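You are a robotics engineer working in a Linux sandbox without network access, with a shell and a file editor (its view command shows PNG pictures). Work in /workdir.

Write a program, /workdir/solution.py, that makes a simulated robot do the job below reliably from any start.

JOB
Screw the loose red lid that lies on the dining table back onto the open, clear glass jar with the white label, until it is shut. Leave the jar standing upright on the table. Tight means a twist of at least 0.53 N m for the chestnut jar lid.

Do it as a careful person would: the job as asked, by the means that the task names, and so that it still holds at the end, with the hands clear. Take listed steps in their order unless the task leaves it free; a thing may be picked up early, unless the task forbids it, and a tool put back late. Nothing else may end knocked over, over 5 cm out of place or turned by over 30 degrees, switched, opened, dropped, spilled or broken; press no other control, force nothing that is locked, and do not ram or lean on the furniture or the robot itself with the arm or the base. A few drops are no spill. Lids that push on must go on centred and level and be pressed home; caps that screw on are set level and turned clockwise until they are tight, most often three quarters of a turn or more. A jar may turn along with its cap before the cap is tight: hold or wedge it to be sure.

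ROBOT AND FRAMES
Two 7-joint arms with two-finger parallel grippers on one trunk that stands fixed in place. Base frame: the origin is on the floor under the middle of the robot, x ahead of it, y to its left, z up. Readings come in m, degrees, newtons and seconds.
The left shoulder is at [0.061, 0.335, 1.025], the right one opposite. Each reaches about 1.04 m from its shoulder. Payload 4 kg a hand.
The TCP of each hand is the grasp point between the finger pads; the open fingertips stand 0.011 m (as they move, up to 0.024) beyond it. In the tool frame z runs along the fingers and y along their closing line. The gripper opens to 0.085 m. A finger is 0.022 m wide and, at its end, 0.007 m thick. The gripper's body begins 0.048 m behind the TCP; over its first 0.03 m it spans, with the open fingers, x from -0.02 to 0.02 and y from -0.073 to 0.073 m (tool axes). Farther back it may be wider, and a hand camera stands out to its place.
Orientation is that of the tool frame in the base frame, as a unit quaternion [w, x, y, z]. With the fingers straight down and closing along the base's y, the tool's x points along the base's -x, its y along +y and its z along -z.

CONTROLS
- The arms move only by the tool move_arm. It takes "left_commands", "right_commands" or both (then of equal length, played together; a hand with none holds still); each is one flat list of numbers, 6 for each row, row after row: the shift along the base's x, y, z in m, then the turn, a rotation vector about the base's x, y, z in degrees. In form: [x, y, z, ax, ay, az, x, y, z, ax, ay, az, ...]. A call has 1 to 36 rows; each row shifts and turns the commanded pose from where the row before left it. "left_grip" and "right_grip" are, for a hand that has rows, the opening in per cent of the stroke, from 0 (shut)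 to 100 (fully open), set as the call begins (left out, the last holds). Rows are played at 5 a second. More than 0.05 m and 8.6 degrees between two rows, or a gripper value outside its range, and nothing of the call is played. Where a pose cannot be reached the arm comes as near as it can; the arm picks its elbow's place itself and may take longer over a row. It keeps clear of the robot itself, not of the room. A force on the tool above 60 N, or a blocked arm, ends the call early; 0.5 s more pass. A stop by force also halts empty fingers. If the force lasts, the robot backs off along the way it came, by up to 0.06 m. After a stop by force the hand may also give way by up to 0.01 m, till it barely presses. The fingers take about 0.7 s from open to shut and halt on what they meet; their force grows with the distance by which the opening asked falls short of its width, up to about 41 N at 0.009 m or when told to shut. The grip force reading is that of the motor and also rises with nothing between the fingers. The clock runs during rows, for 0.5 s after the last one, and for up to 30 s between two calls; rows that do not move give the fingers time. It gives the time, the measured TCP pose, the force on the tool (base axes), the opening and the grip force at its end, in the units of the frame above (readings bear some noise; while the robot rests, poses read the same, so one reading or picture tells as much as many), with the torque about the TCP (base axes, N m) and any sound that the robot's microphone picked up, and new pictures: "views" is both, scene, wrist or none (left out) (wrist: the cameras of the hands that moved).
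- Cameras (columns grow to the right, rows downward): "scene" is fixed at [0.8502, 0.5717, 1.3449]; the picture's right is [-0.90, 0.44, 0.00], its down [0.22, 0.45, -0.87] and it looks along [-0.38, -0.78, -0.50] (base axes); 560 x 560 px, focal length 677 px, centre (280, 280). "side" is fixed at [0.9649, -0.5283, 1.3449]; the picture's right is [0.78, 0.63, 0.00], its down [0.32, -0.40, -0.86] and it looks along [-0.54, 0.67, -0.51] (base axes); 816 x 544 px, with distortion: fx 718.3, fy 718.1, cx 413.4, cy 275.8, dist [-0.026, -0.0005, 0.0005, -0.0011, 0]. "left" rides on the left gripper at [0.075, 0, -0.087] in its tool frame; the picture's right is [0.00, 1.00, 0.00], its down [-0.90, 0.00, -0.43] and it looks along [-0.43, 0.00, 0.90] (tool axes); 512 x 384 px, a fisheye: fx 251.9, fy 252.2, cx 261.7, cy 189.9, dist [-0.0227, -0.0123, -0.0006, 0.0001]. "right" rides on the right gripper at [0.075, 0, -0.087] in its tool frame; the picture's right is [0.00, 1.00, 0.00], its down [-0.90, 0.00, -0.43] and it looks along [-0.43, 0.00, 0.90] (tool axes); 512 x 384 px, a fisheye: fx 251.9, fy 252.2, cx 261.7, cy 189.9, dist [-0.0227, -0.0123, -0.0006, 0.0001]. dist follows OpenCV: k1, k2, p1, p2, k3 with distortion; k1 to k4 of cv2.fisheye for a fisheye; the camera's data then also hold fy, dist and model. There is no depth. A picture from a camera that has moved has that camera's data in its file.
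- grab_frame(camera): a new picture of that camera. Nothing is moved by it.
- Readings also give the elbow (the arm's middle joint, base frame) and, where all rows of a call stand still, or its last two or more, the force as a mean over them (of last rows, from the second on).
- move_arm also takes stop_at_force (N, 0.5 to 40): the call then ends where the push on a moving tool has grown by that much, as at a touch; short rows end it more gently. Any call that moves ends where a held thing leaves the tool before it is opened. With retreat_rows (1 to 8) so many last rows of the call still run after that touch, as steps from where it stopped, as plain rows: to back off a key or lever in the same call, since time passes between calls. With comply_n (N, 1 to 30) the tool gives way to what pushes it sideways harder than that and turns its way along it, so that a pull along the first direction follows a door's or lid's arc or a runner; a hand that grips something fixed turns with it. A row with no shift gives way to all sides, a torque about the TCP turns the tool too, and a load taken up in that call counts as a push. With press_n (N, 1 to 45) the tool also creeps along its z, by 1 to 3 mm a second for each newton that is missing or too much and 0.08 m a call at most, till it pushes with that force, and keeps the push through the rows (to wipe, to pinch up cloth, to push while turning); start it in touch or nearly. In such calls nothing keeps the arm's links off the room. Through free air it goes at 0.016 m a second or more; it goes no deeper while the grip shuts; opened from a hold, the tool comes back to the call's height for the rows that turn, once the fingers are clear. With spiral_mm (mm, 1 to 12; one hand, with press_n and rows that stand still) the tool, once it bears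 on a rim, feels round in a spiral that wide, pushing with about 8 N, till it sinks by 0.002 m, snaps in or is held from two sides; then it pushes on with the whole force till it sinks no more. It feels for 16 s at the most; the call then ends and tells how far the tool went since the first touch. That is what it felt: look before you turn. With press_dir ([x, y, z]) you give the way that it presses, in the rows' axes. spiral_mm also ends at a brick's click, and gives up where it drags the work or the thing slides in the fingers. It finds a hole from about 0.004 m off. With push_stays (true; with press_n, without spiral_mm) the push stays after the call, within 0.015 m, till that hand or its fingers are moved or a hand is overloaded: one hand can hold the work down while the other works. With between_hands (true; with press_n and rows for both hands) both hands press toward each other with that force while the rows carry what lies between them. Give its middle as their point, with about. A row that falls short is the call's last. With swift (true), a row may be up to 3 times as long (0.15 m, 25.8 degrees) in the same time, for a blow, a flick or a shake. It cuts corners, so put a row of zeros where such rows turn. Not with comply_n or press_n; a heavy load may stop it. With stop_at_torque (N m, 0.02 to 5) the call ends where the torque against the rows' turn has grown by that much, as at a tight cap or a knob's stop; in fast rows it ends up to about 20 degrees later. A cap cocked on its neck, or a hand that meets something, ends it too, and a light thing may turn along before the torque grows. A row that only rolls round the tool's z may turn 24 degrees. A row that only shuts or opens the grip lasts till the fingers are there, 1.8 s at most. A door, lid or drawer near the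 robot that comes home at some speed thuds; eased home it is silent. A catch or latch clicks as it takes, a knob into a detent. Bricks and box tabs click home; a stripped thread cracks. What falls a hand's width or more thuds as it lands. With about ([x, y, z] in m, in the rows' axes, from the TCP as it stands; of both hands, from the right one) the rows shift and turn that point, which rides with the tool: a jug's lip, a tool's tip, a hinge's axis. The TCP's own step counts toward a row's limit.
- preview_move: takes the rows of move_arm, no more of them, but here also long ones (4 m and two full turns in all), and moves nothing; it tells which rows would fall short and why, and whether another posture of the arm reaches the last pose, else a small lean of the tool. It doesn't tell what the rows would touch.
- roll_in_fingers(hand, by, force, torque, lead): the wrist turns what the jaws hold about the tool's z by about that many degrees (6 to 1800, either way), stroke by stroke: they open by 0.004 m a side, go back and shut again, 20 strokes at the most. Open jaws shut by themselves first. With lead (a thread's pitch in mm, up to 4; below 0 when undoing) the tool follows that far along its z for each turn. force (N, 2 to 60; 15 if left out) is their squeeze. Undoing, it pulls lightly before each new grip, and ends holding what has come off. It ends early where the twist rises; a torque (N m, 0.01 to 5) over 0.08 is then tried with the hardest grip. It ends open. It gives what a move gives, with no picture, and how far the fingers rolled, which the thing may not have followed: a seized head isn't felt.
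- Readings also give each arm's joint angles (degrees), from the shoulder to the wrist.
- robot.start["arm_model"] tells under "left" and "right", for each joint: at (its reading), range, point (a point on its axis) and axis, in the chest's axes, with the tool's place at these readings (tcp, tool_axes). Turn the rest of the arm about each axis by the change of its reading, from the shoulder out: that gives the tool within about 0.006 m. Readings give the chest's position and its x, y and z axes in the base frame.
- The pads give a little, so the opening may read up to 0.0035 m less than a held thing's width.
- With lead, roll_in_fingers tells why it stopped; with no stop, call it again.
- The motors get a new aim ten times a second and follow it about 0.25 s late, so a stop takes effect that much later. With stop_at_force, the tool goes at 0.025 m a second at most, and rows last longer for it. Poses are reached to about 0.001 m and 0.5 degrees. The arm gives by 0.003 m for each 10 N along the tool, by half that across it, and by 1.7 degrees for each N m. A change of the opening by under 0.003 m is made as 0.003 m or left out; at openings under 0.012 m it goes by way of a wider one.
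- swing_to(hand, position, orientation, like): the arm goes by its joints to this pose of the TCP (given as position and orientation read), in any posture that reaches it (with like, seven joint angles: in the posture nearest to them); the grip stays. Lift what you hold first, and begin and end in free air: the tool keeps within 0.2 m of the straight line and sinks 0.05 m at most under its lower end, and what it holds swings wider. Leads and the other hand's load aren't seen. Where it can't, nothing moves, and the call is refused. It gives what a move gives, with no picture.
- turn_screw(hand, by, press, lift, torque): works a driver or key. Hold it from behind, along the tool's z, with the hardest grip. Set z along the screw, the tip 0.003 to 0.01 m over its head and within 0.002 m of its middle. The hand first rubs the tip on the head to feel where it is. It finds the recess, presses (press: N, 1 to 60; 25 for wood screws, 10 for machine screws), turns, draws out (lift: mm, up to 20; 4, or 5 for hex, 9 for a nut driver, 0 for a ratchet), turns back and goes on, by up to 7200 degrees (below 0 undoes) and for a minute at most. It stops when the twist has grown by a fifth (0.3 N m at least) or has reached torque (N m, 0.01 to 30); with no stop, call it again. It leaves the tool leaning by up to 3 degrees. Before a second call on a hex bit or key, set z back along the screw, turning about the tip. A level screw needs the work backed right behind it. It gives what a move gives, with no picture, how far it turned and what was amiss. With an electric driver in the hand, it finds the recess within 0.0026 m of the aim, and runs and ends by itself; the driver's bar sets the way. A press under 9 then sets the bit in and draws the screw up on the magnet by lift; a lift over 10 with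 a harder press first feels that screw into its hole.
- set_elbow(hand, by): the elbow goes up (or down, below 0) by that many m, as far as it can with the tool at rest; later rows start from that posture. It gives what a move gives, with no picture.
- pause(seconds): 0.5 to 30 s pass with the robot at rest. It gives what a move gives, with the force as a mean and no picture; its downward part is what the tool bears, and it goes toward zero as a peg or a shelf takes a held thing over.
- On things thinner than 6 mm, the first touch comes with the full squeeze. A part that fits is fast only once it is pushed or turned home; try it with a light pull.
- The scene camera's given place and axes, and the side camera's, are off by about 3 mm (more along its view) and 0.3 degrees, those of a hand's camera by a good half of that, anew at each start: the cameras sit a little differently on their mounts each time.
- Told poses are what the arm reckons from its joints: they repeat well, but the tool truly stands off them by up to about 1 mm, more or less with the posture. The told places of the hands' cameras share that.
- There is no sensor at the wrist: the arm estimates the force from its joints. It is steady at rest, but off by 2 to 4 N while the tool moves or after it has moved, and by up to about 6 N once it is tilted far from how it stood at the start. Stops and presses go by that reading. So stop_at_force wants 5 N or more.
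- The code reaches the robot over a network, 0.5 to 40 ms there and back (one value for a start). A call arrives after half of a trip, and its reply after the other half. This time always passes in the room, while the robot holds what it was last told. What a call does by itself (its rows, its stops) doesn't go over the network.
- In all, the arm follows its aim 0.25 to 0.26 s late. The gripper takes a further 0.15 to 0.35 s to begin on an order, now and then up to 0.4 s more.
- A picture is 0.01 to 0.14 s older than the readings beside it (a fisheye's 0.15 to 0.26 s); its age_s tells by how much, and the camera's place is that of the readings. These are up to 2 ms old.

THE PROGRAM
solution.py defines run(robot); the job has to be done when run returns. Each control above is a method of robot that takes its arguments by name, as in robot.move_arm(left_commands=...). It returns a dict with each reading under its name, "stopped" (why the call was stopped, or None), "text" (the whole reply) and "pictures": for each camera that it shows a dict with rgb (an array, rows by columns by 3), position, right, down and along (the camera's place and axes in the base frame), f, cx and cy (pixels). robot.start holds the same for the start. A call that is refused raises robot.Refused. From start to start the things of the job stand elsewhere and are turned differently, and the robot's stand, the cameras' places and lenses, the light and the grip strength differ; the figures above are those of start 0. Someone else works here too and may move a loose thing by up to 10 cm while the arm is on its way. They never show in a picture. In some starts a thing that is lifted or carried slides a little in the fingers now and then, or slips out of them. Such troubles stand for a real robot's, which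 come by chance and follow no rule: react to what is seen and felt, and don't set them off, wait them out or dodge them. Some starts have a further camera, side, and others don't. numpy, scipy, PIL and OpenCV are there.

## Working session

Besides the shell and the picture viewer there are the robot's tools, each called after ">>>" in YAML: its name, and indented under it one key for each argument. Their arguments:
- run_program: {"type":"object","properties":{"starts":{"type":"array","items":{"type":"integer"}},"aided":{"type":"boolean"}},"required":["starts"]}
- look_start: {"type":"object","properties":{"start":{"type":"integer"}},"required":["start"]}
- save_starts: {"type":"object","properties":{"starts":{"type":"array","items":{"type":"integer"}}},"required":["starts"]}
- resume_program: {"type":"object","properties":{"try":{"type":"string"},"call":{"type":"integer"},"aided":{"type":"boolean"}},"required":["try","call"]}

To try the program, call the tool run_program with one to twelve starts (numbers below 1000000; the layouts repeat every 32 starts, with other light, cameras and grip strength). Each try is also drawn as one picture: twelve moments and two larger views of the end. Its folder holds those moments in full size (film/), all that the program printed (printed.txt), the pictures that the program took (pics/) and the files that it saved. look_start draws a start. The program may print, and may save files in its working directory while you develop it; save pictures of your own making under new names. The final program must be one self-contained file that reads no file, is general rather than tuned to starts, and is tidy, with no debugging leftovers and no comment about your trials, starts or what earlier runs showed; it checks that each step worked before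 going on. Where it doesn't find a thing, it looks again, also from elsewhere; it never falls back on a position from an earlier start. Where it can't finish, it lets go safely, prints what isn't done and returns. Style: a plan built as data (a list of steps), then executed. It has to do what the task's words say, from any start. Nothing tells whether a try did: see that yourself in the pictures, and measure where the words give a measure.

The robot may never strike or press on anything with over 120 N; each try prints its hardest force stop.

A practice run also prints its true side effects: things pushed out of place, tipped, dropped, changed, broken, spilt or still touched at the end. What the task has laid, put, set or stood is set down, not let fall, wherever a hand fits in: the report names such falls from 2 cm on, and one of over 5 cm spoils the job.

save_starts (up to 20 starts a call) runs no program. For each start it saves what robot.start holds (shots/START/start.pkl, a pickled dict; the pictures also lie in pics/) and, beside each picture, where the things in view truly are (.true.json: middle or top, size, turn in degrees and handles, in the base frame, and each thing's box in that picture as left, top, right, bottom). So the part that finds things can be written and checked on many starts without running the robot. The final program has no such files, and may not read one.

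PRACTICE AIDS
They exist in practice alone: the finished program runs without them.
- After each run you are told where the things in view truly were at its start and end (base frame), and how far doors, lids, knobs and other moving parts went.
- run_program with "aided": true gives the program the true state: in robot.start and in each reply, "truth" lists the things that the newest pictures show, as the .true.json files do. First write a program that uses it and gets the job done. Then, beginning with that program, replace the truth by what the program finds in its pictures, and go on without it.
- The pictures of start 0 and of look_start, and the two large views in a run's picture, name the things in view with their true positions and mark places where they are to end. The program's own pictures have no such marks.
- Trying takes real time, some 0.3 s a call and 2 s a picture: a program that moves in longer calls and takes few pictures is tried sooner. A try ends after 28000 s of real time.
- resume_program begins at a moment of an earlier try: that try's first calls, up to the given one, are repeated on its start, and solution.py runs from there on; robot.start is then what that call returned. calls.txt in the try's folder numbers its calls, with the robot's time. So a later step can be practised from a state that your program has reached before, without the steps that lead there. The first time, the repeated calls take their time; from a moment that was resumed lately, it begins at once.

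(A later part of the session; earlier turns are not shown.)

```bash
cd /workdir && cat src/a_head.py src/b_geom.py src/c_view.py src/d_lid.py
```

```text
"""Screws the loose red lid back onto the open glass jar.

One hand holds the jar from the side, the other turns the lid from above. Where the turning hand
cannot reach the jar, the jar is carried to a clear spot on the table and afterwards put back.
"""
from contextlib import suppress
from dataclasses import dataclass
from itertools import islice

import cv2
import numpy as np
from scipy import ndimage
from scipy.spatial.distance import cdist
from scipy.spatial.transform import Rotation

HANDS = ("left", "right")
UP = np.array([0.0, 0.0, 1.0])

# The things (m, degrees); heights on the jar count from its foot.
LID_RADIUS, LID_HEIGHT = 0.0345, 0.0143
JAR_RADIUS = 0.036
LABEL_RADIUS, LABEL_LOW, LABEL_HIGH, LABEL_HALF_ARC = 0.0362, 0.0295, 0.0545, 51.5
FACINGS = np.arange(0.0, 360.0, 15.0)
TABLE_HEIGHTS = (0.62, 0.92)
AREA_LOW, AREA_HIGH = (0.25, -0.8), (1.15, 0.8)
LID_ON_RIM, LID_SEATED, LID_TIGHT = 0.107, 0.099, 0.096  # heights of the lid's centre

# The hands.
OPEN, FINGER_HALF_WIDTH = 0.085, 0.011
FINGERTIPS, OPEN_FINGERTIPS = 0.0167, 0.011  # how far the tips stand beyond the TCP, holding and open
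STANDOFF, CLOSE_BY = 0.14, 0.075  # how far back from its grasp a hand looks at the jar
HOVER, CARRY_HEIGHT, OVERHEAD = 0.025, 0.012, 0.19
LEANS = (0.0, 10.0, 20.0, 30.0, 40.0)
CAMERA_OUT = 0.075
MEETING = (0.69, 0.0)  # where the hands can face each other
STROKE, LEAD, TIGHT = 80.0, 0.004, 1.0  # degrees a stroke, m a turn, N m aimed for
SWERVES = (0, 0, 0, 20, 0, -20, 0, 10, -10, 30)  # for each round, how far to one side the jar is approached


# ---------------------------------------------------------------- geometry

def unit(v):
    v = np.asarray(v, float)
    return v / np.maximum(np.linalg.norm(v, axis=-1, keepdims=True), 1e-12)


def wrap(degrees):
    return (degrees + 180.0) % 360.0 - 180.0


def bearing(v):
    return float(np.degrees(np.arctan2(v[1], v[0])))


def toward(degrees):
    """Level unit vectors for bearings."""
    a = np.radians(degrees)
    return np.stack([np.cos(a), np.sin(a), np.zeros_like(a)], -1)


def at_height(p, z):
    return np.array([p[0], p[1], z], float)


def apart(a, b):
    """Distance between two places, seen from above."""
    return float(np.hypot(a[0] - b[0], a[1] - b[1]))


def tilt_of(normal):
    return float(np.degrees(np.arccos(np.clip(normal[2], -1, 1))))


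def turn_by(rotvec_degrees):
    return Rotation.from_rotvec(rotvec_degrees, degrees=True).as_matrix()


def turn_between(a, b):
    """Rotation vector (degrees) that takes the axes a to the axes b."""
    return Rotation.from_matrix(b @ a.T).as_rotvec(degrees=True)


def tool_axes(heading, pitch):
    """Fingers along the heading and pitched down, closing line level, camera on the upper side."""
    z = toward(heading) * np.cos(np.radians(pitch)) - UP * np.sin(np.radians(pitch))
    y = toward(heading - 90.0)
    return np.column_stack([np.cross(y, z), y, z])


def ring(centre, radius, axis=UP, count=72):
    u = unit(np.cross(axis, [0.0, 1.0, 0.0] if abs(axis[1]) < 0.9 else [1.0, 0.0, 0.0]))
    a = np.linspace(0, 2 * np.pi, count, endpoint=False)[:, None]
    return centre + radius * (np.cos(a) * u + np.sin(a) * np.cross(axis, u))


class ArmModel:
    """Forward and inverse kinematics of one arm, from the model that the robot tells."""

    def __init__(self, start, hand):
        model = start["arm_model"][hand]
        chest, origin = np.array(start["chest axes"]).T, np.array(start["chest position"])
        self.at, self.range = np.array(model["at"]), np.array(model["range"])
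        self.points = np.array(model["point"]) @ chest.T + origin
        self.axes = unit(np.array(model["axis"]) @ chest.T)
        self.tcp = chest @ model["tcp"] + origin
        self.tool = chest @ np.array(model["tool_axes"]).T
        self.shoulder = self.points[1]

    def forward(self, joints):
        """TCP, tool axes, and a point on and the direction of each joint's axis."""
        turn, shift, points, axes = np.eye(3), np.zeros(3), [], []
        for p, a, angle in zip(self.points, self.axes, np.radians(np.asarray(joints) - self.at)):
            points.append(turn @ p + shift)
            axes.append(turn @ a)
            step = cv2.Rodrigues(a * angle)[0]
            shift, turn = turn @ (p - step @ p) + shift, turn @ step
        return turn @ self.tcp + shift, turn @ self.tool, np.array(points), np.array(axes)

    def solve(self, position, axes):
        """Joint angles with the elbow up that reach the pose well inside their ranges, or None."""
        wrist = position - np.linalg.norm(self.tcp - self.points[5]) * axes[:, 2]
        out = bearing(wrist - self.shoulder)
        pitch = np.degrees(np.arcsin(np.clip(-axes[2, 2], -1, 1)))
        joints = np.array([out * self.axes[0, 2], 50.0, 0.0, 85.0, 0.0, pitch - 45.0, 0.0])
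        tool = self.forward(joints)
        joints[6] = np.clip(turn_between(tool[1], axes) @ tool[3][6], -150, 150)
        low, high = self.range[:, 0] + 6, self.range[:, 1] - 6
        low[3] = 22.0
        for _ in range(40):
            tcp, now, points, lines = self.forward(joints)
            miss = np.r_[position - tcp, 0.3 * np.radians(turn_between(now, axes))]
            if np.linalg.norm(miss) < 5e-4:
                return joints
            jacobian = np.vstack([np.cross(lines, tcp - points).T, 0.3 * lines.T]) * [1, 1, 0.4, 1, 1, 1, 1]
            step = np.degrees(jacobian.T @ np.linalg.solve(jacobian @ jacobian.T + 1e-4 * np.eye(6), miss))
            step[2] *= 0.4
            joints = np.clip(joints + step * min(1.0, 20.0 / np.abs(step).max()), low, high)
        return None


def hand_balls(position, axes, width):
    """The gripper and its camera as balls: rows of x, y, z and radius."""
    out, reach = width / 2 + 0.004, 0.024 - 0.013 * (width / 0.085) ** 3
    balls = [(0, 0, -0.075, 0.036), (0, 0, -0.11, 0.047), (0, 0, -0.15, 0.047),
             (0.080, 0, -0.100, 0.022), (0.055, 0, -0.115, 0.022)]
    for side in (-1, 1):
        balls += [(x, side * out, reach - z, 0.008) for x in (-0.005, 0.005) for z in (0.006, 0.018, 0.030)]
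        balls += [(0, side * (out + 0.008), reach - 0.044, 0.016), (0, side * (out + 0.010), -0.050, 0.020),
                  (0, side * 0.050, -0.072, 0.022), (0, side * 0.028, -0.062, 0.020)]
    balls = np.array(balls, float)
    return np.column_stack([position + balls[:, :3] @ axes.T, balls[:, 3]])


def arm_balls(model, joints):
    """The links of an arm as balls."""
    tcp, axes, points, _ = model.forward(joints)
    chain = np.vstack([points, tcp - 0.15 * axes[:, 2]])
    centres = np.vstack([np.linspace(a, b, 6) for a, b in zip(chain, chain[1:])])
    return np.column_stack([centres, np.full(len(centres), 0.052)])


# ---------------------------------------------------------------- pictures

def sample(image, pixels):
    """Bilinear values of an image at pixels of any shape (..., 2)."""
    flat = pixels.reshape(-1, 2).astype(np.float32)
    grid = np.resize(flat, (-(-len(flat) // 1024), 1024, 2))
    values = cv2.remap(image, grid, None, cv2.INTER_LINEAR, borderValue=0)
    return values.reshape(-1, *image.shape[2:])[:len(flat)].reshape(*pixels.shape[:-1], *image.shape[2:])


class View:
    """A picture with its camera, and with what the robot hides of it masked out."""

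    def __init__(self, name, picture, balls):
        self.name = name
        self.position = np.array(picture["position"], float)
        self.axes = unit(np.array([picture["right"], picture["down"], picture["along"]]))
        self.focal = np.array([picture["f"], picture.get("fy", picture["f"])], float)
        self.middle = np.array([picture["cx"], picture["cy"]], float)
        self.lens = np.array(picture.get("dist", np.zeros(5)), float)
        self.fisheye = picture.get("model") == "fisheye"
        self.rgb = cv2.GaussianBlur(np.asarray(picture["rgb"], np.float32), (0, 0), 0.7)
        r, g, b = np.moveaxis(self.rgb, 2, 0)
        self.red = np.minimum((r - g - 0.6 * np.abs(g - b)) / (r + 60), 0.4)
        self.ruddy = (r - g) / 125
        self.pale = np.log((g + b) / 2 + 20)
        self.open = self._unhidden(balls)

    def project(self, points):
        x, y, z = np.moveaxis((np.asarray(points) - self.position) @ self.axes.T, -1, 0)
        k = self.lens
        if self.fisheye:
            r = np.hypot(x, y) + 1e-9
            a = np.arctan2(r, z)
            a2 = np.minimum(a * a, 2.5)
            scale = a * (1 + a2 * (k[0] + a2 * (k[1] + a2 * (k[2] + a2 * k[3])))) / r
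            u, v = x * scale, y * scale
        else:
            z = np.maximum(z, 1e-3)
            u, v = x / z, y / z
            r2 = np.minimum(u * u + v * v, 1.5)
            scale = 1 + r2 * (k[0] + r2 * (k[1] + r2 * k[4]))
            u, v = (u * scale + 2 * k[2] * u * v + k[3] * (r2 + 2 * u * u),
                    v * scale + 2 * k[3] * u * v + k[2] * (r2 + 2 * v * v))
        return np.stack([u, v], -1) * self.focal + self.middle

    def rays(self, pixels):
        flat = ((np.asarray(pixels, float) - self.middle) / self.focal).reshape(-1, 1, 2)
        undistort = cv2.fisheye.undistortPoints if self.fisheye else cv2.undistortPoints
        flat = undistort(flat, np.eye(3), self.lens).reshape(-1, 2)
        return unit(np.column_stack([flat, np.ones(len(flat))]) @ self.axes)

    def shows(self, pixels):
        return sample(self.open, pixels) > 0.99

    def _unhidden(self, balls):
        rows, columns = self.red.shape
        mask = np.ones((rows, columns), np.float32)
        if self.fisheye:
            v, u = np.mgrid[:rows, :columns]
            mask[np.hypot(u - self.middle[0], v - self.middle[1]) > 1.0 * self.focal[0]] = 0
        for *centre, radius in balls:
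            sight = np.array(centre) - self.position
            distance = np.linalg.norm(sight)
            if distance > 1.1 * radius and sight @ self.axes[2] > (0.1 if self.fisheye else 0.6) * distance:
                outline = ring(centre, radius / np.sqrt(1 - (radius / distance) ** 2), sight / distance, 16)
                cv2.fillPoly(mask, [np.clip(self.project(outline), -4000, 4000).astype(np.int32)], 0)
        mask[[0, -1], :] = mask[:, [0, -1]] = 0
        return mask


def fit_outline(views, points, outline, channel, guess, reaches):
    """Fits a thing's outline to where a channel of the pictures falls off.

    points(parameters) gives points on the thing, outline(view, parameters) those that form its outline
    in a view, with their pixels and outward normals. Returns the parameters, how many outline points
    then lie on an edge, and their share of those in sight.
    """
    guess, hits, visible = np.array(guess, float), 0, 0
    for reach in reaches:
        rows, misses, weights, visible = [], [], [], 0
        nudged = [points(guess + 1e-4 * e) for e in np.eye(len(guess))]
        offsets = np.arange(-reach - 1, reach + 1.1, 0.25)
        for view in views:
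            shown, pixels, normals = outline(view, guess)
            if len(shown) == 0:
                continue
            values = sample(getattr(view, channel), pixels[:, None] + offsets[:, None] * normals[:, None])
            drop = values[:, :-8] - values[:, 8:]
            strength = drop.max(1)
            near = np.abs(np.arange(drop.shape[1]) - drop.argmax(1)[:, None]) < 8
            peak = np.clip(drop - 0.7 * strength[:, None], 1e-9, None) * near
            miss = peak @ offsets[4:-4] / peak.sum(1)
            clear = view.shows(pixels + miss[:, None] * normals) & view.shows(pixels)
            good = clear & (strength > 0.08)
            visible += clear.sum()
            rows += list(np.column_stack([np.sum((view.project(n[shown]) - pixels) * normals, 1) / 1e-4 for n in nudged])[good])
            misses += list(miss[good])
            weights += list(np.minimum(strength[good], 0.32) / 0.32)
        if len(misses) < 15:
            return guess, 0, 0.0
        rows, misses, step = np.array(rows), np.array(misses), np.zeros(len(guess))
        for scale in (reach, reach / 2, reach / 3, reach / 3):
            w = weights / (1 + ((misses - rows @ step) / scale) ** 2) ** 2
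            step = np.linalg.solve(rows.T @ (rows * w[:, None]) + 1e4 * np.eye(len(guess)), rows.T @ (w * misses))
        guess += step
        hits = int(np.sum(np.abs(misses - rows @ step) < 1.5))
    return guess, hits, hits / max(visible, 30)


# ---------------------------------------------------------------- finding the lid

def lid_edges(centre, axis):
    """Points on the lid's upper and lower edge."""
    return np.vstack([ring(centre + side * LID_HEIGHT / 2 * axis, LID_RADIUS, axis) for side in (1, -1)])


def lid_outline(view, centre, axis):
    """Which edge points form the outline in a view, with their pixels and outward normals."""
    pixels = view.project(lid_edges(centre, axis))
    hull = cv2.convexHull(pixels.astype(np.float32), returnPoints=False).ravel()
    pixels = pixels[hull]
    along = unit(np.roll(pixels, -1, 0) - pixels) + unit(pixels - np.roll(pixels, 1, 0))
    normals = unit(along[:, ::-1] * [1, -1])
    return hull, pixels, normals * np.sign(np.sum(normals * (pixels - pixels.mean(0))))


def level(parameters):
    return parameters, UP


def tilted(parameters):
    return parameters[:3], unit([*parameters[3:], LID_RADIUS])


def fit_lid(views, pose, guess, reach=16):
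    """Fits the lid's outline to the edge of the red; pose(parameters) gives its centre and axis.

    The rough fit goes by hue, which shade leaves alone; the fine one by a channel that blurs evenly.
    """
    model = lambda p: lid_edges(*pose(p)), lambda view, p: lid_outline(view, *pose(p))
    rough = fit_outline(views, *model, "red", guess, (reach, reach / 2, 4))[0]
    return fit_outline(views, *model, "ruddy", rough, (2.5, 2.5))


def shows_hollow(view, centre):
    """Whether the lid lies top down, when its far inner wall shows as a dark band between middle and rim."""
    spokes = LID_RADIUS * toward(bearing(centre - view.position) + np.arange(-60.0, 61.0, 5.0))
    middle, band, *rim = (sample(view.rgb, view.project(centre + LID_HEIGHT / 2 * UP + r * spokes))[:, 0]
                          for r in (0.25, 0.8, 0.9, 0.93, 0.96, 0.99))
    return np.median(band) < 0.87 * min(np.median(middle), np.median(np.max(rim, 0)))


def redness(views, centre):
    """How many views' worth of red a lid lying there would cover, less what would contradict it."""
    total = 0.0
    for view in views:
        inside = view.project(np.vstack([ring(centre, r * LID_RADIUS, count=16) for r in (0.3, 0.6, 0.85)]))
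        around = view.project(ring(centre, 1.7 * LID_RADIUS, count=48))
        red = [np.mean((sample(view.red, p) > 0.27) & view.shows(p)) for p in (inside, around)]
        total += 1.5 * red[0] - red[1] - 0.5 * view.shows(inside).mean()
    return total


def find_lid(views):
    """The centre of the lid, or None."""
    guesses = []
    for view in views:
        mask = cv2.morphologyEx(((view.red > 0.3) * view.open).astype(np.uint8), cv2.MORPH_OPEN, np.ones((3, 3)))
        _, _, stats, middles = cv2.connectedComponentsWithStats(mask)
        for k in np.argsort(-stats[1:, cv2.CC_STAT_AREA])[:6] + 1:
            ray = view.rays([middles[k]])[0]
            if stats[k, cv2.CC_STAT_AREA] > 40 and ray[2] < -0.1:
                places = [view.position + ray * (z - view.position[2]) / ray[2] for z in np.arange(*TABLE_HEIGHTS, 0.01)]
                guesses.append(max(((redness(views, p), p) for p in places), key=lambda g: g[0]))
    for pose, free, needed in ((level, [], 0.5), (tilted, [0.0, 0.0], 0.6)):
        for _, place in sorted(guesses, key=lambda g: -g[0])[:4]:
            found, _, share = fit_lid(views, pose, [*place, *free], 12)
            if share > needed and redness(views, found[:3]) > 0.6:
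                return found[:3]
    return None
```

```bash
cd /workdir && cat src/e_jar.py src/f_map.py src/g_rig.py
```

```text
# ---------------------------------------------------------------- finding the jar

@dataclass
class Jar:
    """Where the jar stands, and the bearing that its label faces."""
    foot: np.ndarray
    facing: float


def label_edges(jar):
    """Points on the outline of the jar's label, and for each a point just inside the label."""
    arc, rise = np.linspace(-1, 1, 25) * (LABEL_HALF_ARC - 4), np.linspace(LABEL_LOW + 0.003, LABEL_HIGH - 0.003, 7)
    angles = np.r_[arc, arc, [-LABEL_HALF_ARC] * 7, [LABEL_HALF_ARC] * 7]
    heights = np.r_[[LABEL_LOW] * 25, [LABEL_HIGH] * 25, rise, rise]
    level = np.arange(len(angles)) < 50

    def on_wall(a, h):
        return jar.foot + LABEL_RADIUS * toward(jar.facing + a) + h[:, None] * UP

    inward = on_wall(angles - ~level * np.sign(angles) * 6.4, heights + level * np.sign(0.042 - heights) * 0.004)
    onward = on_wall(angles + level * 1.0, heights + ~level * 0.001)
    return on_wall(angles, heights), inward, onward


def label_outline(view, jar):
    """Which outline points show in a view, with their pixels and outward normals."""
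    pixels, inward, onward = (view.project(p) for p in label_edges(jar))
    normals = unit((onward - pixels)[:, ::-1] * [1, -1])
    depth = np.sum(normals * (pixels - inward), 1)
    shown = np.flatnonzero(np.abs(depth) > 0.7)
    return shown, pixels[shown], normals[shown] * np.sign(depth[shown, None])


def fit_jar(views, jar, reaches=(8, 4, 2.5, 2.5)):
    """Fits the label's outline to the edge of the white. Returns the jar and the share that fits."""
    def moved(p):
        return Jar(jar.foot + [p[0], p[1], 0.0], wrap(jar.facing + np.degrees(p[2] / LABEL_RADIUS)))

    change, hits, share = fit_outline(views, lambda p: label_edges(moved(p))[0],
                                      lambda view, p: label_outline(view, moved(p)), "pale", np.zeros(3), reaches)
    return moved(change), share


def label_facing(views, jar):
    """The facing, near the jar's own, at which the label spans the stretch of wall where its long edges show."""
    turns, span = np.arange(-90.0, 91.0), int(LABEL_HALF_ARC)
    outward = toward(jar.facing + turns)
    wall, evidence = jar.foot + LABEL_RADIUS * outward, 0.0
    for view in views:
        squarely = 0.3 + np.abs(outward @ toward(bearing(jar.foot - view.position)))
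        for edge, inward in ((LABEL_LOW, 0.0015), (LABEL_HIGH, -0.0015)):
            inside, outside = (view.project(wall + (edge + h) * UP) for h in (inward, -inward))
            contrast = np.clip(sample(view.pale, inside) - sample(view.pale, outside), 0.0, 0.2) / 0.2
            evidence = evidence + (contrast - 0.5) * squarely * (view.shows(inside) & view.shows(outside))
    totals, turns = np.convolve(evidence, np.ones(2 * span + 1), "valid"), turns[span:-span]
    return wrap(jar.facing + turns[np.argmax(totals - 0.15 * np.abs(turns))])


def refit_jar(views, jar):
    """The best of the fits that start from the jar's place and from facings near its own, and its share."""
    fits = [fit_jar(views, Jar(jar.foot, jar.facing + turn), reaches)
            for turn in (0, -12, 12, -24, 24) for reaches in ((12, 6, 4, 2.5), (5, 3, 2.5))]
    best, share = max(fits, key=lambda fit: fit[1])
    return Jar(best.foot, label_facing(views, Jar(best.foot, jar.facing))), share


def label_scores(view, grid, table, step):
    """For each facing and each place of a grid, how much a view looks like the label of a jar there."""
    heights = (LABEL_LOW - 0.005, LABEL_LOW + 0.004, LABEL_HIGH - 0.004, LABEL_HIGH + 0.005)
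    pixels = [view.project(grid + (table + h) * UP) for h in heights]
    under, low, high, over = (sample(view.pale, p) for p in pixels)
    band = np.clip(np.minimum(low - under, high - over), -0.1, 0.4) * (view.shows(pixels[0]) & view.shows(pixels[3]))
    sight = unit((grid - view.position)[..., :2]).astype(np.float32)
    half = int(LABEL_RADIUS / step) + 2
    offsets = np.stack(np.mgrid[-half:half + 1, -half:half + 1], -1) * step
    wall = np.clip(1 - np.abs(np.linalg.norm(offsets, axis=-1) - LABEL_RADIUS) / step, 0, None)
    angles = np.degrees(np.arctan2(offsets[..., 1], offsets[..., 0]))
    sectors = []
    for facing in FACINGS:
        kernel = wall * np.clip(1 - np.abs(wrap(angles - facing)) / 15, 0, None)
        squarely = np.abs(sight @ toward(facing)[:2].astype(np.float32))
        sectors.append(cv2.filter2D(band, -1, kernel / kernel.sum()) * (0.25 + 0.75 * squarely))
    off = np.abs(wrap(FACINGS[:, None] - FACINGS))
    sectors = np.array(sectors)
    return (np.tensordot((off < 50) / 7, sectors, 1)
            - np.tensordot((off > 65) * (off < 110) / 7, np.maximum(sectors, 0), 1)).astype(np.float32)


def find_jar(views, table, low=AREA_LOW, high=AREA_HIGH, step=0.003):
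    """The open jar within a rectangle on the table, or None."""
    x, y = np.mgrid[low[0]:high[0]:step, low[1]:high[1]:step]
    grid = np.stack([x, y, 0 * x], -1)
    total = 0.0
    for view in views:
        slack = np.ones((2 * int((0.004 if view.fisheye else 0.007) / step) + 1,) * 2)
        total = total + np.array([cv2.dilate(s, slack) + 0.2 * s for s in label_scores(view, grid, table, step)])
    best = total.max(0)
    peaks = np.argwhere(best == cv2.dilate(best, np.ones((int(0.03 / step),) * 2)))
    found = []
    for i, j in sorted(peaks, key=lambda k: -best[k[0], k[1]])[:5]:
        guess = Jar(at_height(grid[i, j], table), FACINGS[total[:, i, j].argmax()])
        fits = [fit_jar([view], guess) for view in views]
        support = sum(max(share - 0.6, 0.0) for jar, share in fits
                      if apart(jar.foot, guess.foot) < 0.015 and abs(wrap(jar.facing - guess.facing)) < 25)
        found.append((support, best[i, j], guess))
    support, score, guess = max(found, key=lambda f: f[0] + f[1])
    return fit_jar(views, guess)[0] if support > 0.3 and support + score > 0.72 else None


def find_axis(view, foot):
    """The jar's foot from the rings that it shows straight from above, and how clearly they show."""
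    spokes = toward(np.arange(0.0, 360.0, 4.0)) * np.arange(0.020, 0.046, 0.0005)[:, None, None]
    middle = foot + 0.04 * UP

    def roundness(offset):
        pixels = view.project(middle + [*offset, 0.0] + spokes)
        slopes = [np.diff(sample(channel, pixels), axis=0) for channel in (view.pale, view.red)]
        return sum(np.sum(np.clip(s, -0.05, 0.05).mean(1) ** 2) for s in slopes)

    best, scores = np.zeros(2), []
    for step, count in ((0.001, 9), (0.0002, 5)):
        offsets = best + step * np.mgrid[-count:count + 1, -count:count + 1].reshape(2, -1).T
        scores.append([roundness(offset) for offset in offsets])
        best = offsets[np.argmax(scores[-1])]
    return foot + [*best, 0.0], max(scores[1]) / np.median(scores[0])


# ---------------------------------------------------------------- the free part of the table

class TableMap:
    """Where the table top is bare, and how far each place is from other things and from the edge."""

    STEP = 0.005

    def __init__(self, views, table, own_things):
        x, y = np.mgrid[AREA_LOW[0]:AREA_HIGH[0]:self.STEP, AREA_LOW[1]:AREA_HIGH[1]:self.STEP]
        self.grid = np.stack([x, y, 0 * x + table], -1)
        from_own = np.min([np.linalg.norm((self.grid - p)[..., :2], axis=-1) for p in own_things], 0)
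        votes, voters = 0, 0
        for view in views:
            pixels = view.project(self.grid)
            seen = view.shows(pixels)
            r, g, b = np.moveaxis(np.log(cv2.blur(sample(view.rgb, pixels), (2, 2)) + 20), -1, 0)
            colour = np.stack([g, r - g, g - b], -1)
            around = colour[seen & (from_own > 0.05) & (from_own < 0.15)]
            if len(around) > 200:
                darker = around[np.argsort(around[:, 0])[len(around) // 10:len(around) // 2]]
                light, reddish, yellowish = np.moveaxis(colour - np.median(darker, 0), -1, 0)
                votes += seen & (light > -0.4) & (light < 0.6) & (np.abs(reddish) < 0.19) & (np.abs(yellowish) < 0.085)
                voters += seen
        own = from_own < 0.045
        agreed = self._joined(own | (votes > 0.55 * voters), own).astype(np.uint8)
        spanned = cv2.morphologyEx(agreed, cv2.MORPH_CLOSE, cv2.getStructuringElement(cv2.MORPH_ELLIPSE, (25, 25)))
        self.bare = self._joined(own | (votes > 0) & (spanned > 0), own)
        before = np.cumsum(self.bare, 0) == 0
        self._to_edge = ndimage.distance_transform_edt(np.pad(self.bare, 1))[1:-1, 1:-1] * self.STEP
        self._to_things = ndimage.distance_transform_edt(self.bare | before) * self.STEP

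    @staticmethod
    def _joined(cells, seeds):
        """The broad stretches of cells that hang together with the seeds, without specks."""
        parts, _ = ndimage.label(ndimage.binary_opening(ndimage.median_filter(cells, 5), np.ones((7, 7))))
        return np.isin(parts, parts[seeds]) & (parts > 0)

    def _at(self, values, points):
        cells = np.round((np.asarray(points)[..., :2] - AREA_LOW) / self.STEP).astype(int)
        cells = np.clip(cells, 0, np.array(values.shape) - 1)
        return values[cells[..., 0], cells[..., 1]]

    def bare_around(self, points):
        return self._at(self._to_edge, points)

    def clear_around(self, points):
        return self._at(self._to_things, points)


# ---------------------------------------------------------------- the robot

class Setback(Exception):
    """A step did not come off."""


class Rig:
    """The robot's controls in terms of poses: pairs of a TCP position and the tool's axes."""

    STILL = [np.zeros(6)]

    def __init__(self, robot):
        self.robot, self.reading = robot, robot.start
        self.models = {hand: ArmModel(robot.start, hand) for hand in HANDS}
        self.cameras = list(robot.start["pictures"])

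    def call(self, control, **arguments):
        try:
            return getattr(self.robot, control)(**arguments)
        except self.robot.Refused as refusal:
            raise Setback(f"{control} was refused: {refusal}") from None

    def pose(self, hand):
        w, x, y, z = self.reading[f"{hand}_orientation"]
        return np.array(self.reading[f"{hand}_position"], float), Rotation.from_quat([x, y, z, w]).as_matrix()

    def width(self, hand):
        return self.reading[f"{hand}_width"]

    def twist(self, hand, holder):
        """The clockwise twist that one hand puts on what the other holds, as a mean of both at rest."""
        self.reading = self.call("pause", seconds=1.0)
        return (self.reading[f"{hand}_ft_torque"][2] - self.reading[f"{holder}_ft_torque"][2]) / 2

    def balls(self, hands=HANDS):
        return np.vstack([balls for hand in hands for balls in (
            arm_balls(self.models[hand], self.reading[f"{hand}_joint angles"]),
            hand_balls(*self.pose(hand), self.width(hand)))])

    def look(self, cameras, hidden=None):
        hidden = self.balls() if hidden is None else hidden
        return [View(name, self.call("grab_frame", camera=name)["pictures"][name], hidden) for name in cameras]

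    def look_closely(self, hand):
        """A hand's view of something so near that only its own fingers can hide it."""
        return self.look([hand], self.balls([hand]))

    def play(self, hand, rows, **options):
        """Plays rows with one hand. Returns why they were stopped, or None."""
        for first in range(0, len(rows), 36):
            commands = {f"{hand}_commands": np.ravel(rows[first:first + 36]).tolist()}
            self.reading = self.call("move_arm", **commands, **options)
            if self.reading["stopped"]:
                break
        return self.reading["stopped"]

    def shift(self, hand, by, turn=(0, 0, 0), speed=0.15, **options):
        """Moves a hand by so much and lets it settle. Returns why it was stopped, or None."""
        count = int(max(np.linalg.norm(by) * 5 / speed, np.linalg.norm(turn) / min(8.0, 60 * speed))) + 1
        return self.play(hand, [np.r_[by, turn] / count] * count + self.STILL * 2, **options)

    def move(self, hand, position, axes, within=0.004, **options):
        """Takes a hand straight to a pose."""
        for _ in range(3):
            now, now_axes = self.pose(hand)
            stopped = self.shift(hand, position - now, turn_between(now_axes, axes), **options)
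            if stopped:
                raise Setback(f"the {hand} hand was stopped: {stopped}")
            miss = np.linalg.norm(position - self.pose(hand)[0])
            if miss < within:
                return
        if miss > 0.004:
            raise Setback(f"the {hand} hand fell short of its aim")

    def swing(self, hand, position, axes):
        """Takes a hand through free air to a pose, with the elbow up."""
        joints = self.models[hand].solve(position, axes)
        if joints is None:
            raise Setback(f"the {hand} hand has no posture for its aim")
        x, y, z, w = Rotation.from_matrix(axes).as_quat().tolist()
        for _ in range(3):
            with suppress(Setback):
                self.reading = self.call("swing_to", hand=hand, position=position.tolist(), orientation=[w, x, y, z],
                                         like=joints.tolist())
                break
        else:
            raise Setback(f"the {hand} hand found no way to its aim")
        self.move(hand, position, axes, within=0.01)

    def grip(self, hand, percent):
        self.play(hand, self.STILL, **{f"{hand}_grip": percent})
```

```bash
cd /workdir && cat src/h_layout.py src/j_run.py
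```

```text
# ---------------------------------------------------------------- choosing hands and places

def side_grasp(foot, heading, back=0.0):
    """The pose that takes the jar from the side, or stands that far back from it."""
    axes = tool_axes(heading, 10.0)
    return foot + 0.047 * UP - back * axes[:, 2], axes


def top_grasp(centre, heading, lean=0.0, above=0.0):
    """The pose that takes the lid from above with the fingertips just short of its lower edge."""
    axes = tool_axes(heading, 90.0 - lean)
    tips = centre + (0.0025 - LID_HEIGHT / 2 + FINGER_HALF_WIDTH * np.sin(np.radians(lean))) * UP
    return tips - FINGERTIPS * axes[:, 2] + above * UP, axes


def jar_balls(foot):
    return np.array([[*(foot + h * UP), JAR_RADIUS + 0.002] for h in (0.025, 0.05, 0.075)])


def lane(foot, heading, goal, goal_heading):
    """Points on the table over which the jar and the hand pass between two places."""
    stops = np.linspace([*foot, heading], [*goal, goal_heading], 16)
    return np.array([(stop[:3] - back * toward(stop[3]))[:2] for stop in stops for back in np.arange(0.0, 0.36, 0.04)])


def gap(a, b):
    """The least distance between two sets of balls."""
    return float(np.min(cdist(a[:, :3], b[:, :3]) - a[:, 3:] - b[:, 3]))


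@dataclass
class Layout:
    """Which hand does what, and where."""
    holder: str
    turner: str
    fetch_heading: float
    spot: np.ndarray
    heading: float
    lid_spot: np.ndarray = None


class Planner:
    """Finds grasps and places that the arms reach and that keep clear of other things."""

    def __init__(self, models, table_map, table):
        self.models, self.map, self.table = models, table_map, table
        self.swerve = 0.0

    def reaches(self, hand, *poses):
        return all(self.models[hand].solve(*pose) is not None for pose in poses)

    def clearance(self, balls):
        low = balls[balls[:, 2] - balls[:, 3] < self.table + 0.12]
        return float(np.min(self.map.clear_around(low) - low[:, 3], initial=1.0))

    def side_heading(self, hand, foot, wish=None):
        """The heading from which a hand best takes the jar, or None."""
        wish = bearing(foot - self.models[hand].shoulder) + self.swerve if wish is None else wish

        def cost(heading):
            room = min(self.clearance(hand_balls(*side_grasp(foot, heading, back), OPEN)) for back in (0.0, CLOSE_BY))
            return 2000 * max(0.025 - room, 0.0) + abs(heading - wish)

        return next((h for h in sorted(wish + np.arange(-45.0, 46.0, 5.0), key=cost)
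                     if self.reaches(hand, side_grasp(foot, h), side_grasp(foot, h, STANDOFF))), None)

    def room(self, poses, others):
        """How far an open hand keeps from other balls and from the things on the table, in any of the poses."""
        balls = np.vstack([hand_balls(*pose, OPEN) for pose in poses])
        return min(gap(balls, others), self.clearance(balls) + 0.03)

    def lid_grasp(self, hand, centre, others, leans=(0.0,)):
        """The heading and lean with which a hand takes the lid past other balls, or None."""
        out = bearing(centre - self.models[hand].shoulder)
        for lean in leans:
            headings = out + np.arange(-45.0, 46.0, 15.0) if lean else out + np.arange(-90.0, 91.0, 15.0)
            rooms = {h: self.room([top_grasp(centre, h, lean, up) for up in (0.0, 0.05, 0.1)], others) for h in headings}
            for heading in sorted(rooms, key=lambda h: 3000 * max(0.03 - rooms[h], 0.0) + abs(h - out))[:5]:
                poses = [top_grasp(centre, heading, lean, up) for up in (0.0, 0.12)]
                if rooms[heading] > 0.008 and self.reaches(hand, *poses):
                    return heading, lean
        return None

    def places(self, start, bare, margin):
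        """Bare places, level with the start and with a straight way from it, the nearest and roomiest first."""
        places = self.map.grid[::3, ::3].reshape(-1, 3) * [1, 1, 0] + start[2] * UP
        places = places[self.map.bare_around(places) > bare]
        way = np.linspace(start, places, 12)
        needed = np.minimum(margin, self.map.bare_around(start) - 0.005)
        places = places[(self.map.bare_around(way) >= needed).all(0)]
        cost = np.linalg.norm(places - start, axis=1) + 3 * np.maximum(0.10 - self.map.bare_around(places), 0.0)
        return places[np.argsort(cost)]

    def turns_at(self, hand, foot, heading):
        centre = foot + LID_ON_RIM * UP
        return self.reaches(hand, top_grasp(centre, heading, above=0.07),
                            *(top_grasp(centre, heading + turn) for turn in (-STROKE / 2, STROKE / 2)))

    def work_spot(self, holder, turner, foot):
        """Where the jar is to stand while the lid goes on, and the holder's heading there."""
        near = [p for p in [foot, *self.places(foot, 0.065, 0.05)] if apart(p, self.models[turner].shoulder) < 0.69]
        for spot in near[:40]:
            heading = self.side_heading(holder, spot)
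            if heading is not None and self.turns_at(turner, spot, heading):
                return spot, heading
        return None

    def lid_spot(self, layout, foot, lid, lid_on):
        """Where the lid is to lie meanwhile: out of the holder's way and in the turner's straight reach."""
        grasp = self.lid_grasp(layout.turner, lid, jar_balls(foot), LEANS)
        if grasp is None and not lid_on:
            return None

        def can_carry_to(place):
            stops = np.linspace(lid, place, 16)
            return (min(apart(p, foot) for p in stops) >= min(0.1, apart(lid, foot))
                    and self.room([top_grasp(p, *grasp) for p in stops], jar_balls(foot)) > 0.006)

        def can_lift_from(place):
            lifted = np.linspace(at_height(place, self.table), layout.spot, 8) + (LID_ON_RIM + HOVER) * UP
            over = np.vstack([hand_balls(*top_grasp(p, layout.heading), 2 * LID_RADIUS) for p in lifted])
            return gap(over, held) >= 0.008

        way = lane(foot, layout.fetch_heading, layout.spot, layout.heading)
        held = np.vstack([hand_balls(*side_grasp(layout.spot, layout.heading), 2 * JAR_RADIUS), jar_balls(layout.spot)])
        places = self.places(lid, 0.055, 0.04)
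        places = (p for p in [lid, *sorted(places, key=lambda p: apart(p, lid) + 2 * apart(p, layout.spot))]
                  if apart(p, self.models[layout.turner].shoulder) <= 0.70 and cdist([p[:2]], way).min() >= 0.11
                  and (lid_on or can_carry_to(p)) and can_lift_from(p))
        return next((p for p in islice(places, 60) if self.lid_grasp(layout.turner, p, held + [0, 0, 0, 0.012])), None)

    def headings(self, hand, jar, goal):
        """The headings with which a hand takes the jar and sets it down, so that it stands as the goal does."""
        turn = np.clip(wrap(goal.facing - jar.facing), -60, 60)
        there = self.side_heading(hand, goal.foot)
        here = None if there is None else self.side_heading(hand, jar.foot, there - turn)
        if here is None:
            raise Setback("the jar cannot be carried to its first place")
        turned = self.side_heading(hand, goal.foot, here + turn)
        return here, there if turned is None else turned

    def carrier(self, foot, place):
        """A hand that reaches the jar both where it stands and at another place, and its heading here."""
        for hand in sorted(HANDS, key=lambda h: apart(place, self.models[h].shoulder)):
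            heading = self.side_heading(hand, foot)
            if heading is not None and self.side_heading(hand, place) is not None:
                return hand, heading
        raise Setback("neither hand reaches the jar")

    def layout(self, foot, lid, lid_on):
        """The layout with the shortest way for the jar, or None."""
        layouts = []
        for holder, turner in (HANDS, HANDS[::-1]):
            fetch_heading = self.side_heading(holder, foot)
            work = None if fetch_heading is None else self.work_spot(holder, turner, foot)
            if work:
                layouts.append(Layout(holder, turner, fetch_heading, *work))
        for layout in sorted(layouts, key=lambda l: apart(l.spot, foot)):
            layout.lid_spot = self.lid_spot(layout, foot, at_height(lid, self.table + LID_HEIGHT / 2), lid_on)
            if layout.lid_spot is not None:
                return layout
        return None

    def refuge(self, foot, lid):
        """A hand that can carry the jar away from a lid that it hems in, its heading, the new place and heading."""
        for least in (0.2, 0.3):
            places = [p for p in self.places(foot, 0.065, 0.05) if apart(p, lid) > least][:60:4]
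            for hand in sorted(HANDS, key=lambda h: apart(foot, self.models[h].shoulder)):
                here = self.side_heading(hand, foot)
                for place in places if here is not None else []:
                    there = self.side_heading(hand, place)
                    if (there is not None
                            and cdist([lid[:2]], lane(foot, here, place, there)).min() > min(0.085, apart(foot, lid) - 0.002)
                            and self.layout(place, lid, False)):
                        return hand, here, place, there
        raise Setback("there is no place where both hands can work on the jar")

    def resting_place(self, hand, foot):
        """A bare place where a hand can lay the lid and from where the work can go on, and the grasp there."""
        places = self.places(at_height(MEETING, self.table + LID_HEIGHT / 2), 0.055, 0.0)
        for place in [p for p in places if apart(p, foot) > 0.15][:300:3]:
            grasp = self.lid_grasp(hand, place, jar_balls(foot), LEANS[:4])
            if grasp and self.layout(foot, place, False):
                return place, grasp
        raise Setback("there is no place to lay the lid down")
# ---------------------------------------------------------------- the plan

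def freeing_steps(job):
    """Steps that take the jar away from a lid that lies too near it to be reached."""
    hand, here, place, there = job.planner.refuge(job.jar.foot, job.lid)
    return [("take the jar", job.take_jar, (hand, here)),
            ("carry the jar away from the lid", job.move_jar, (hand, place, there)),
            ("let go of the jar", job.release_jar, (hand, there)),
            ("take the hand away", job.stand_by, (hand,))]


def clearing_steps(job, layout):
    """Steps that leave the lid out of the holder's way, where the turner can take it from straight above."""
    steps = [] if job.table_felt else [("feel the table's height", job.feel_table, (layout.turner,))]
    if not job.lid_on and apart(layout.lid_spot, job.lid) > 0.001:
        steps += [("put the lid aside", job.put_lid_aside, (layout.turner, layout.lid_spot))]
    return steps + [("make room for the other hand", job.stand_by, (layout.turner,))] if steps else []


def righting_steps(job, layout):
    """Steps that turn a lid over that lies top down."""
    place, grasp = job.planner.resting_place(layout.holder, job.jar.foot)
    return [("take the lid", job.take_lid, (layout.turner,)),
            ("hand the lid over", job.hand_lid_over, (layout.turner, layout.holder, place, grasp)),
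            ("lay the lid down", job.lay_lid_down, (layout.holder, place, grasp)),
            ("take the hand away", job.stand_by, (layout.holder,))]


def shutting_steps(job, layout):
    """Steps that get the lid onto the jar and screw it tight."""
    holder, turner, heading = layout.holder, layout.turner, layout.heading
    steps = []
    if apart(layout.spot, job.jar.foot) > 0.001:
        steps += [("take the jar", job.take_jar, (holder, layout.fetch_heading)),
                  ("bring the jar within reach", job.move_jar, (holder, layout.spot, heading))]
    steps += [("hold the jar", job.take_jar, (holder, heading))]
    if job.askew:
        steps += [("take the lid off again", job.take_lid_off, (turner, heading)),
                  ("lay the lid down", job.lay_lid_down, (turner, layout.lid_spot))]
    if job.askew or not job.lid_on:
        steps += [("find the jar's mouth", job.measure_jar, (turner, heading)),
                  ("take the lid", job.take_lid, (turner,)),
                  ("set the lid on the jar", job.seat_lid, (turner, heading))]
    return steps + [("centre the hand on the lid", job.centre_on_lid, (turner, heading)),
                    ("screw the lid tight", job.screw, (turner, holder, heading)),
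                    ("take the turning hand away", job.stand_by, (turner,)),
                    ("let go of the jar", job.release_jar, (holder, heading))]


def returning_steps(job, hand):
    return [("put the jar back", job.return_jar, (hand,)),
            ("take the holding hand away", job.stand_by, (hand,))]


def make_plan(job):
    """The steps to do next, as (name, action, arguments)."""
    if job.tight and job.at_home():
        return []
    if job.tight:
        hand, heading = job.planner.carrier(job.jar.foot, job.home.foot)
        return [("come up to the jar", job.approach_jar, (hand, heading))] + returning_steps(job, hand)
    layout = job.planner.layout(job.jar.foot, job.lid, job.lid_on)
    if layout is None:
        return freeing_steps(job)
    if job.upturned and not job.lid_on:
        return clearing_steps(job, layout) + righting_steps(job, layout)
    return clearing_steps(job, layout) + shutting_steps(job, layout) + returning_steps(job, layout.holder)


def execute(plan):
    for name, action, arguments in plan:
        try:
            action(*arguments)
        except Setback as setback:
            raise Setback(f"{name}: {setback}") from None


def run(robot):
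    job = Job(robot)
    for swerve in SWERVES:
        try:
            execute([("look over the table", job.survey, ())])
            job.planner.swerve = swerve
            execute(make_plan(job))
            if job.tight:
                print("Done: the lid is tight and the jar stands in its place.")
                return
        except Setback as setback:
            print(f"Setback - {setback}")
            job.let_go()
    print("Not done: " + ("the jar is shut, but not back as it stood." if job.tight else "the lid is not screwed tight."))
```

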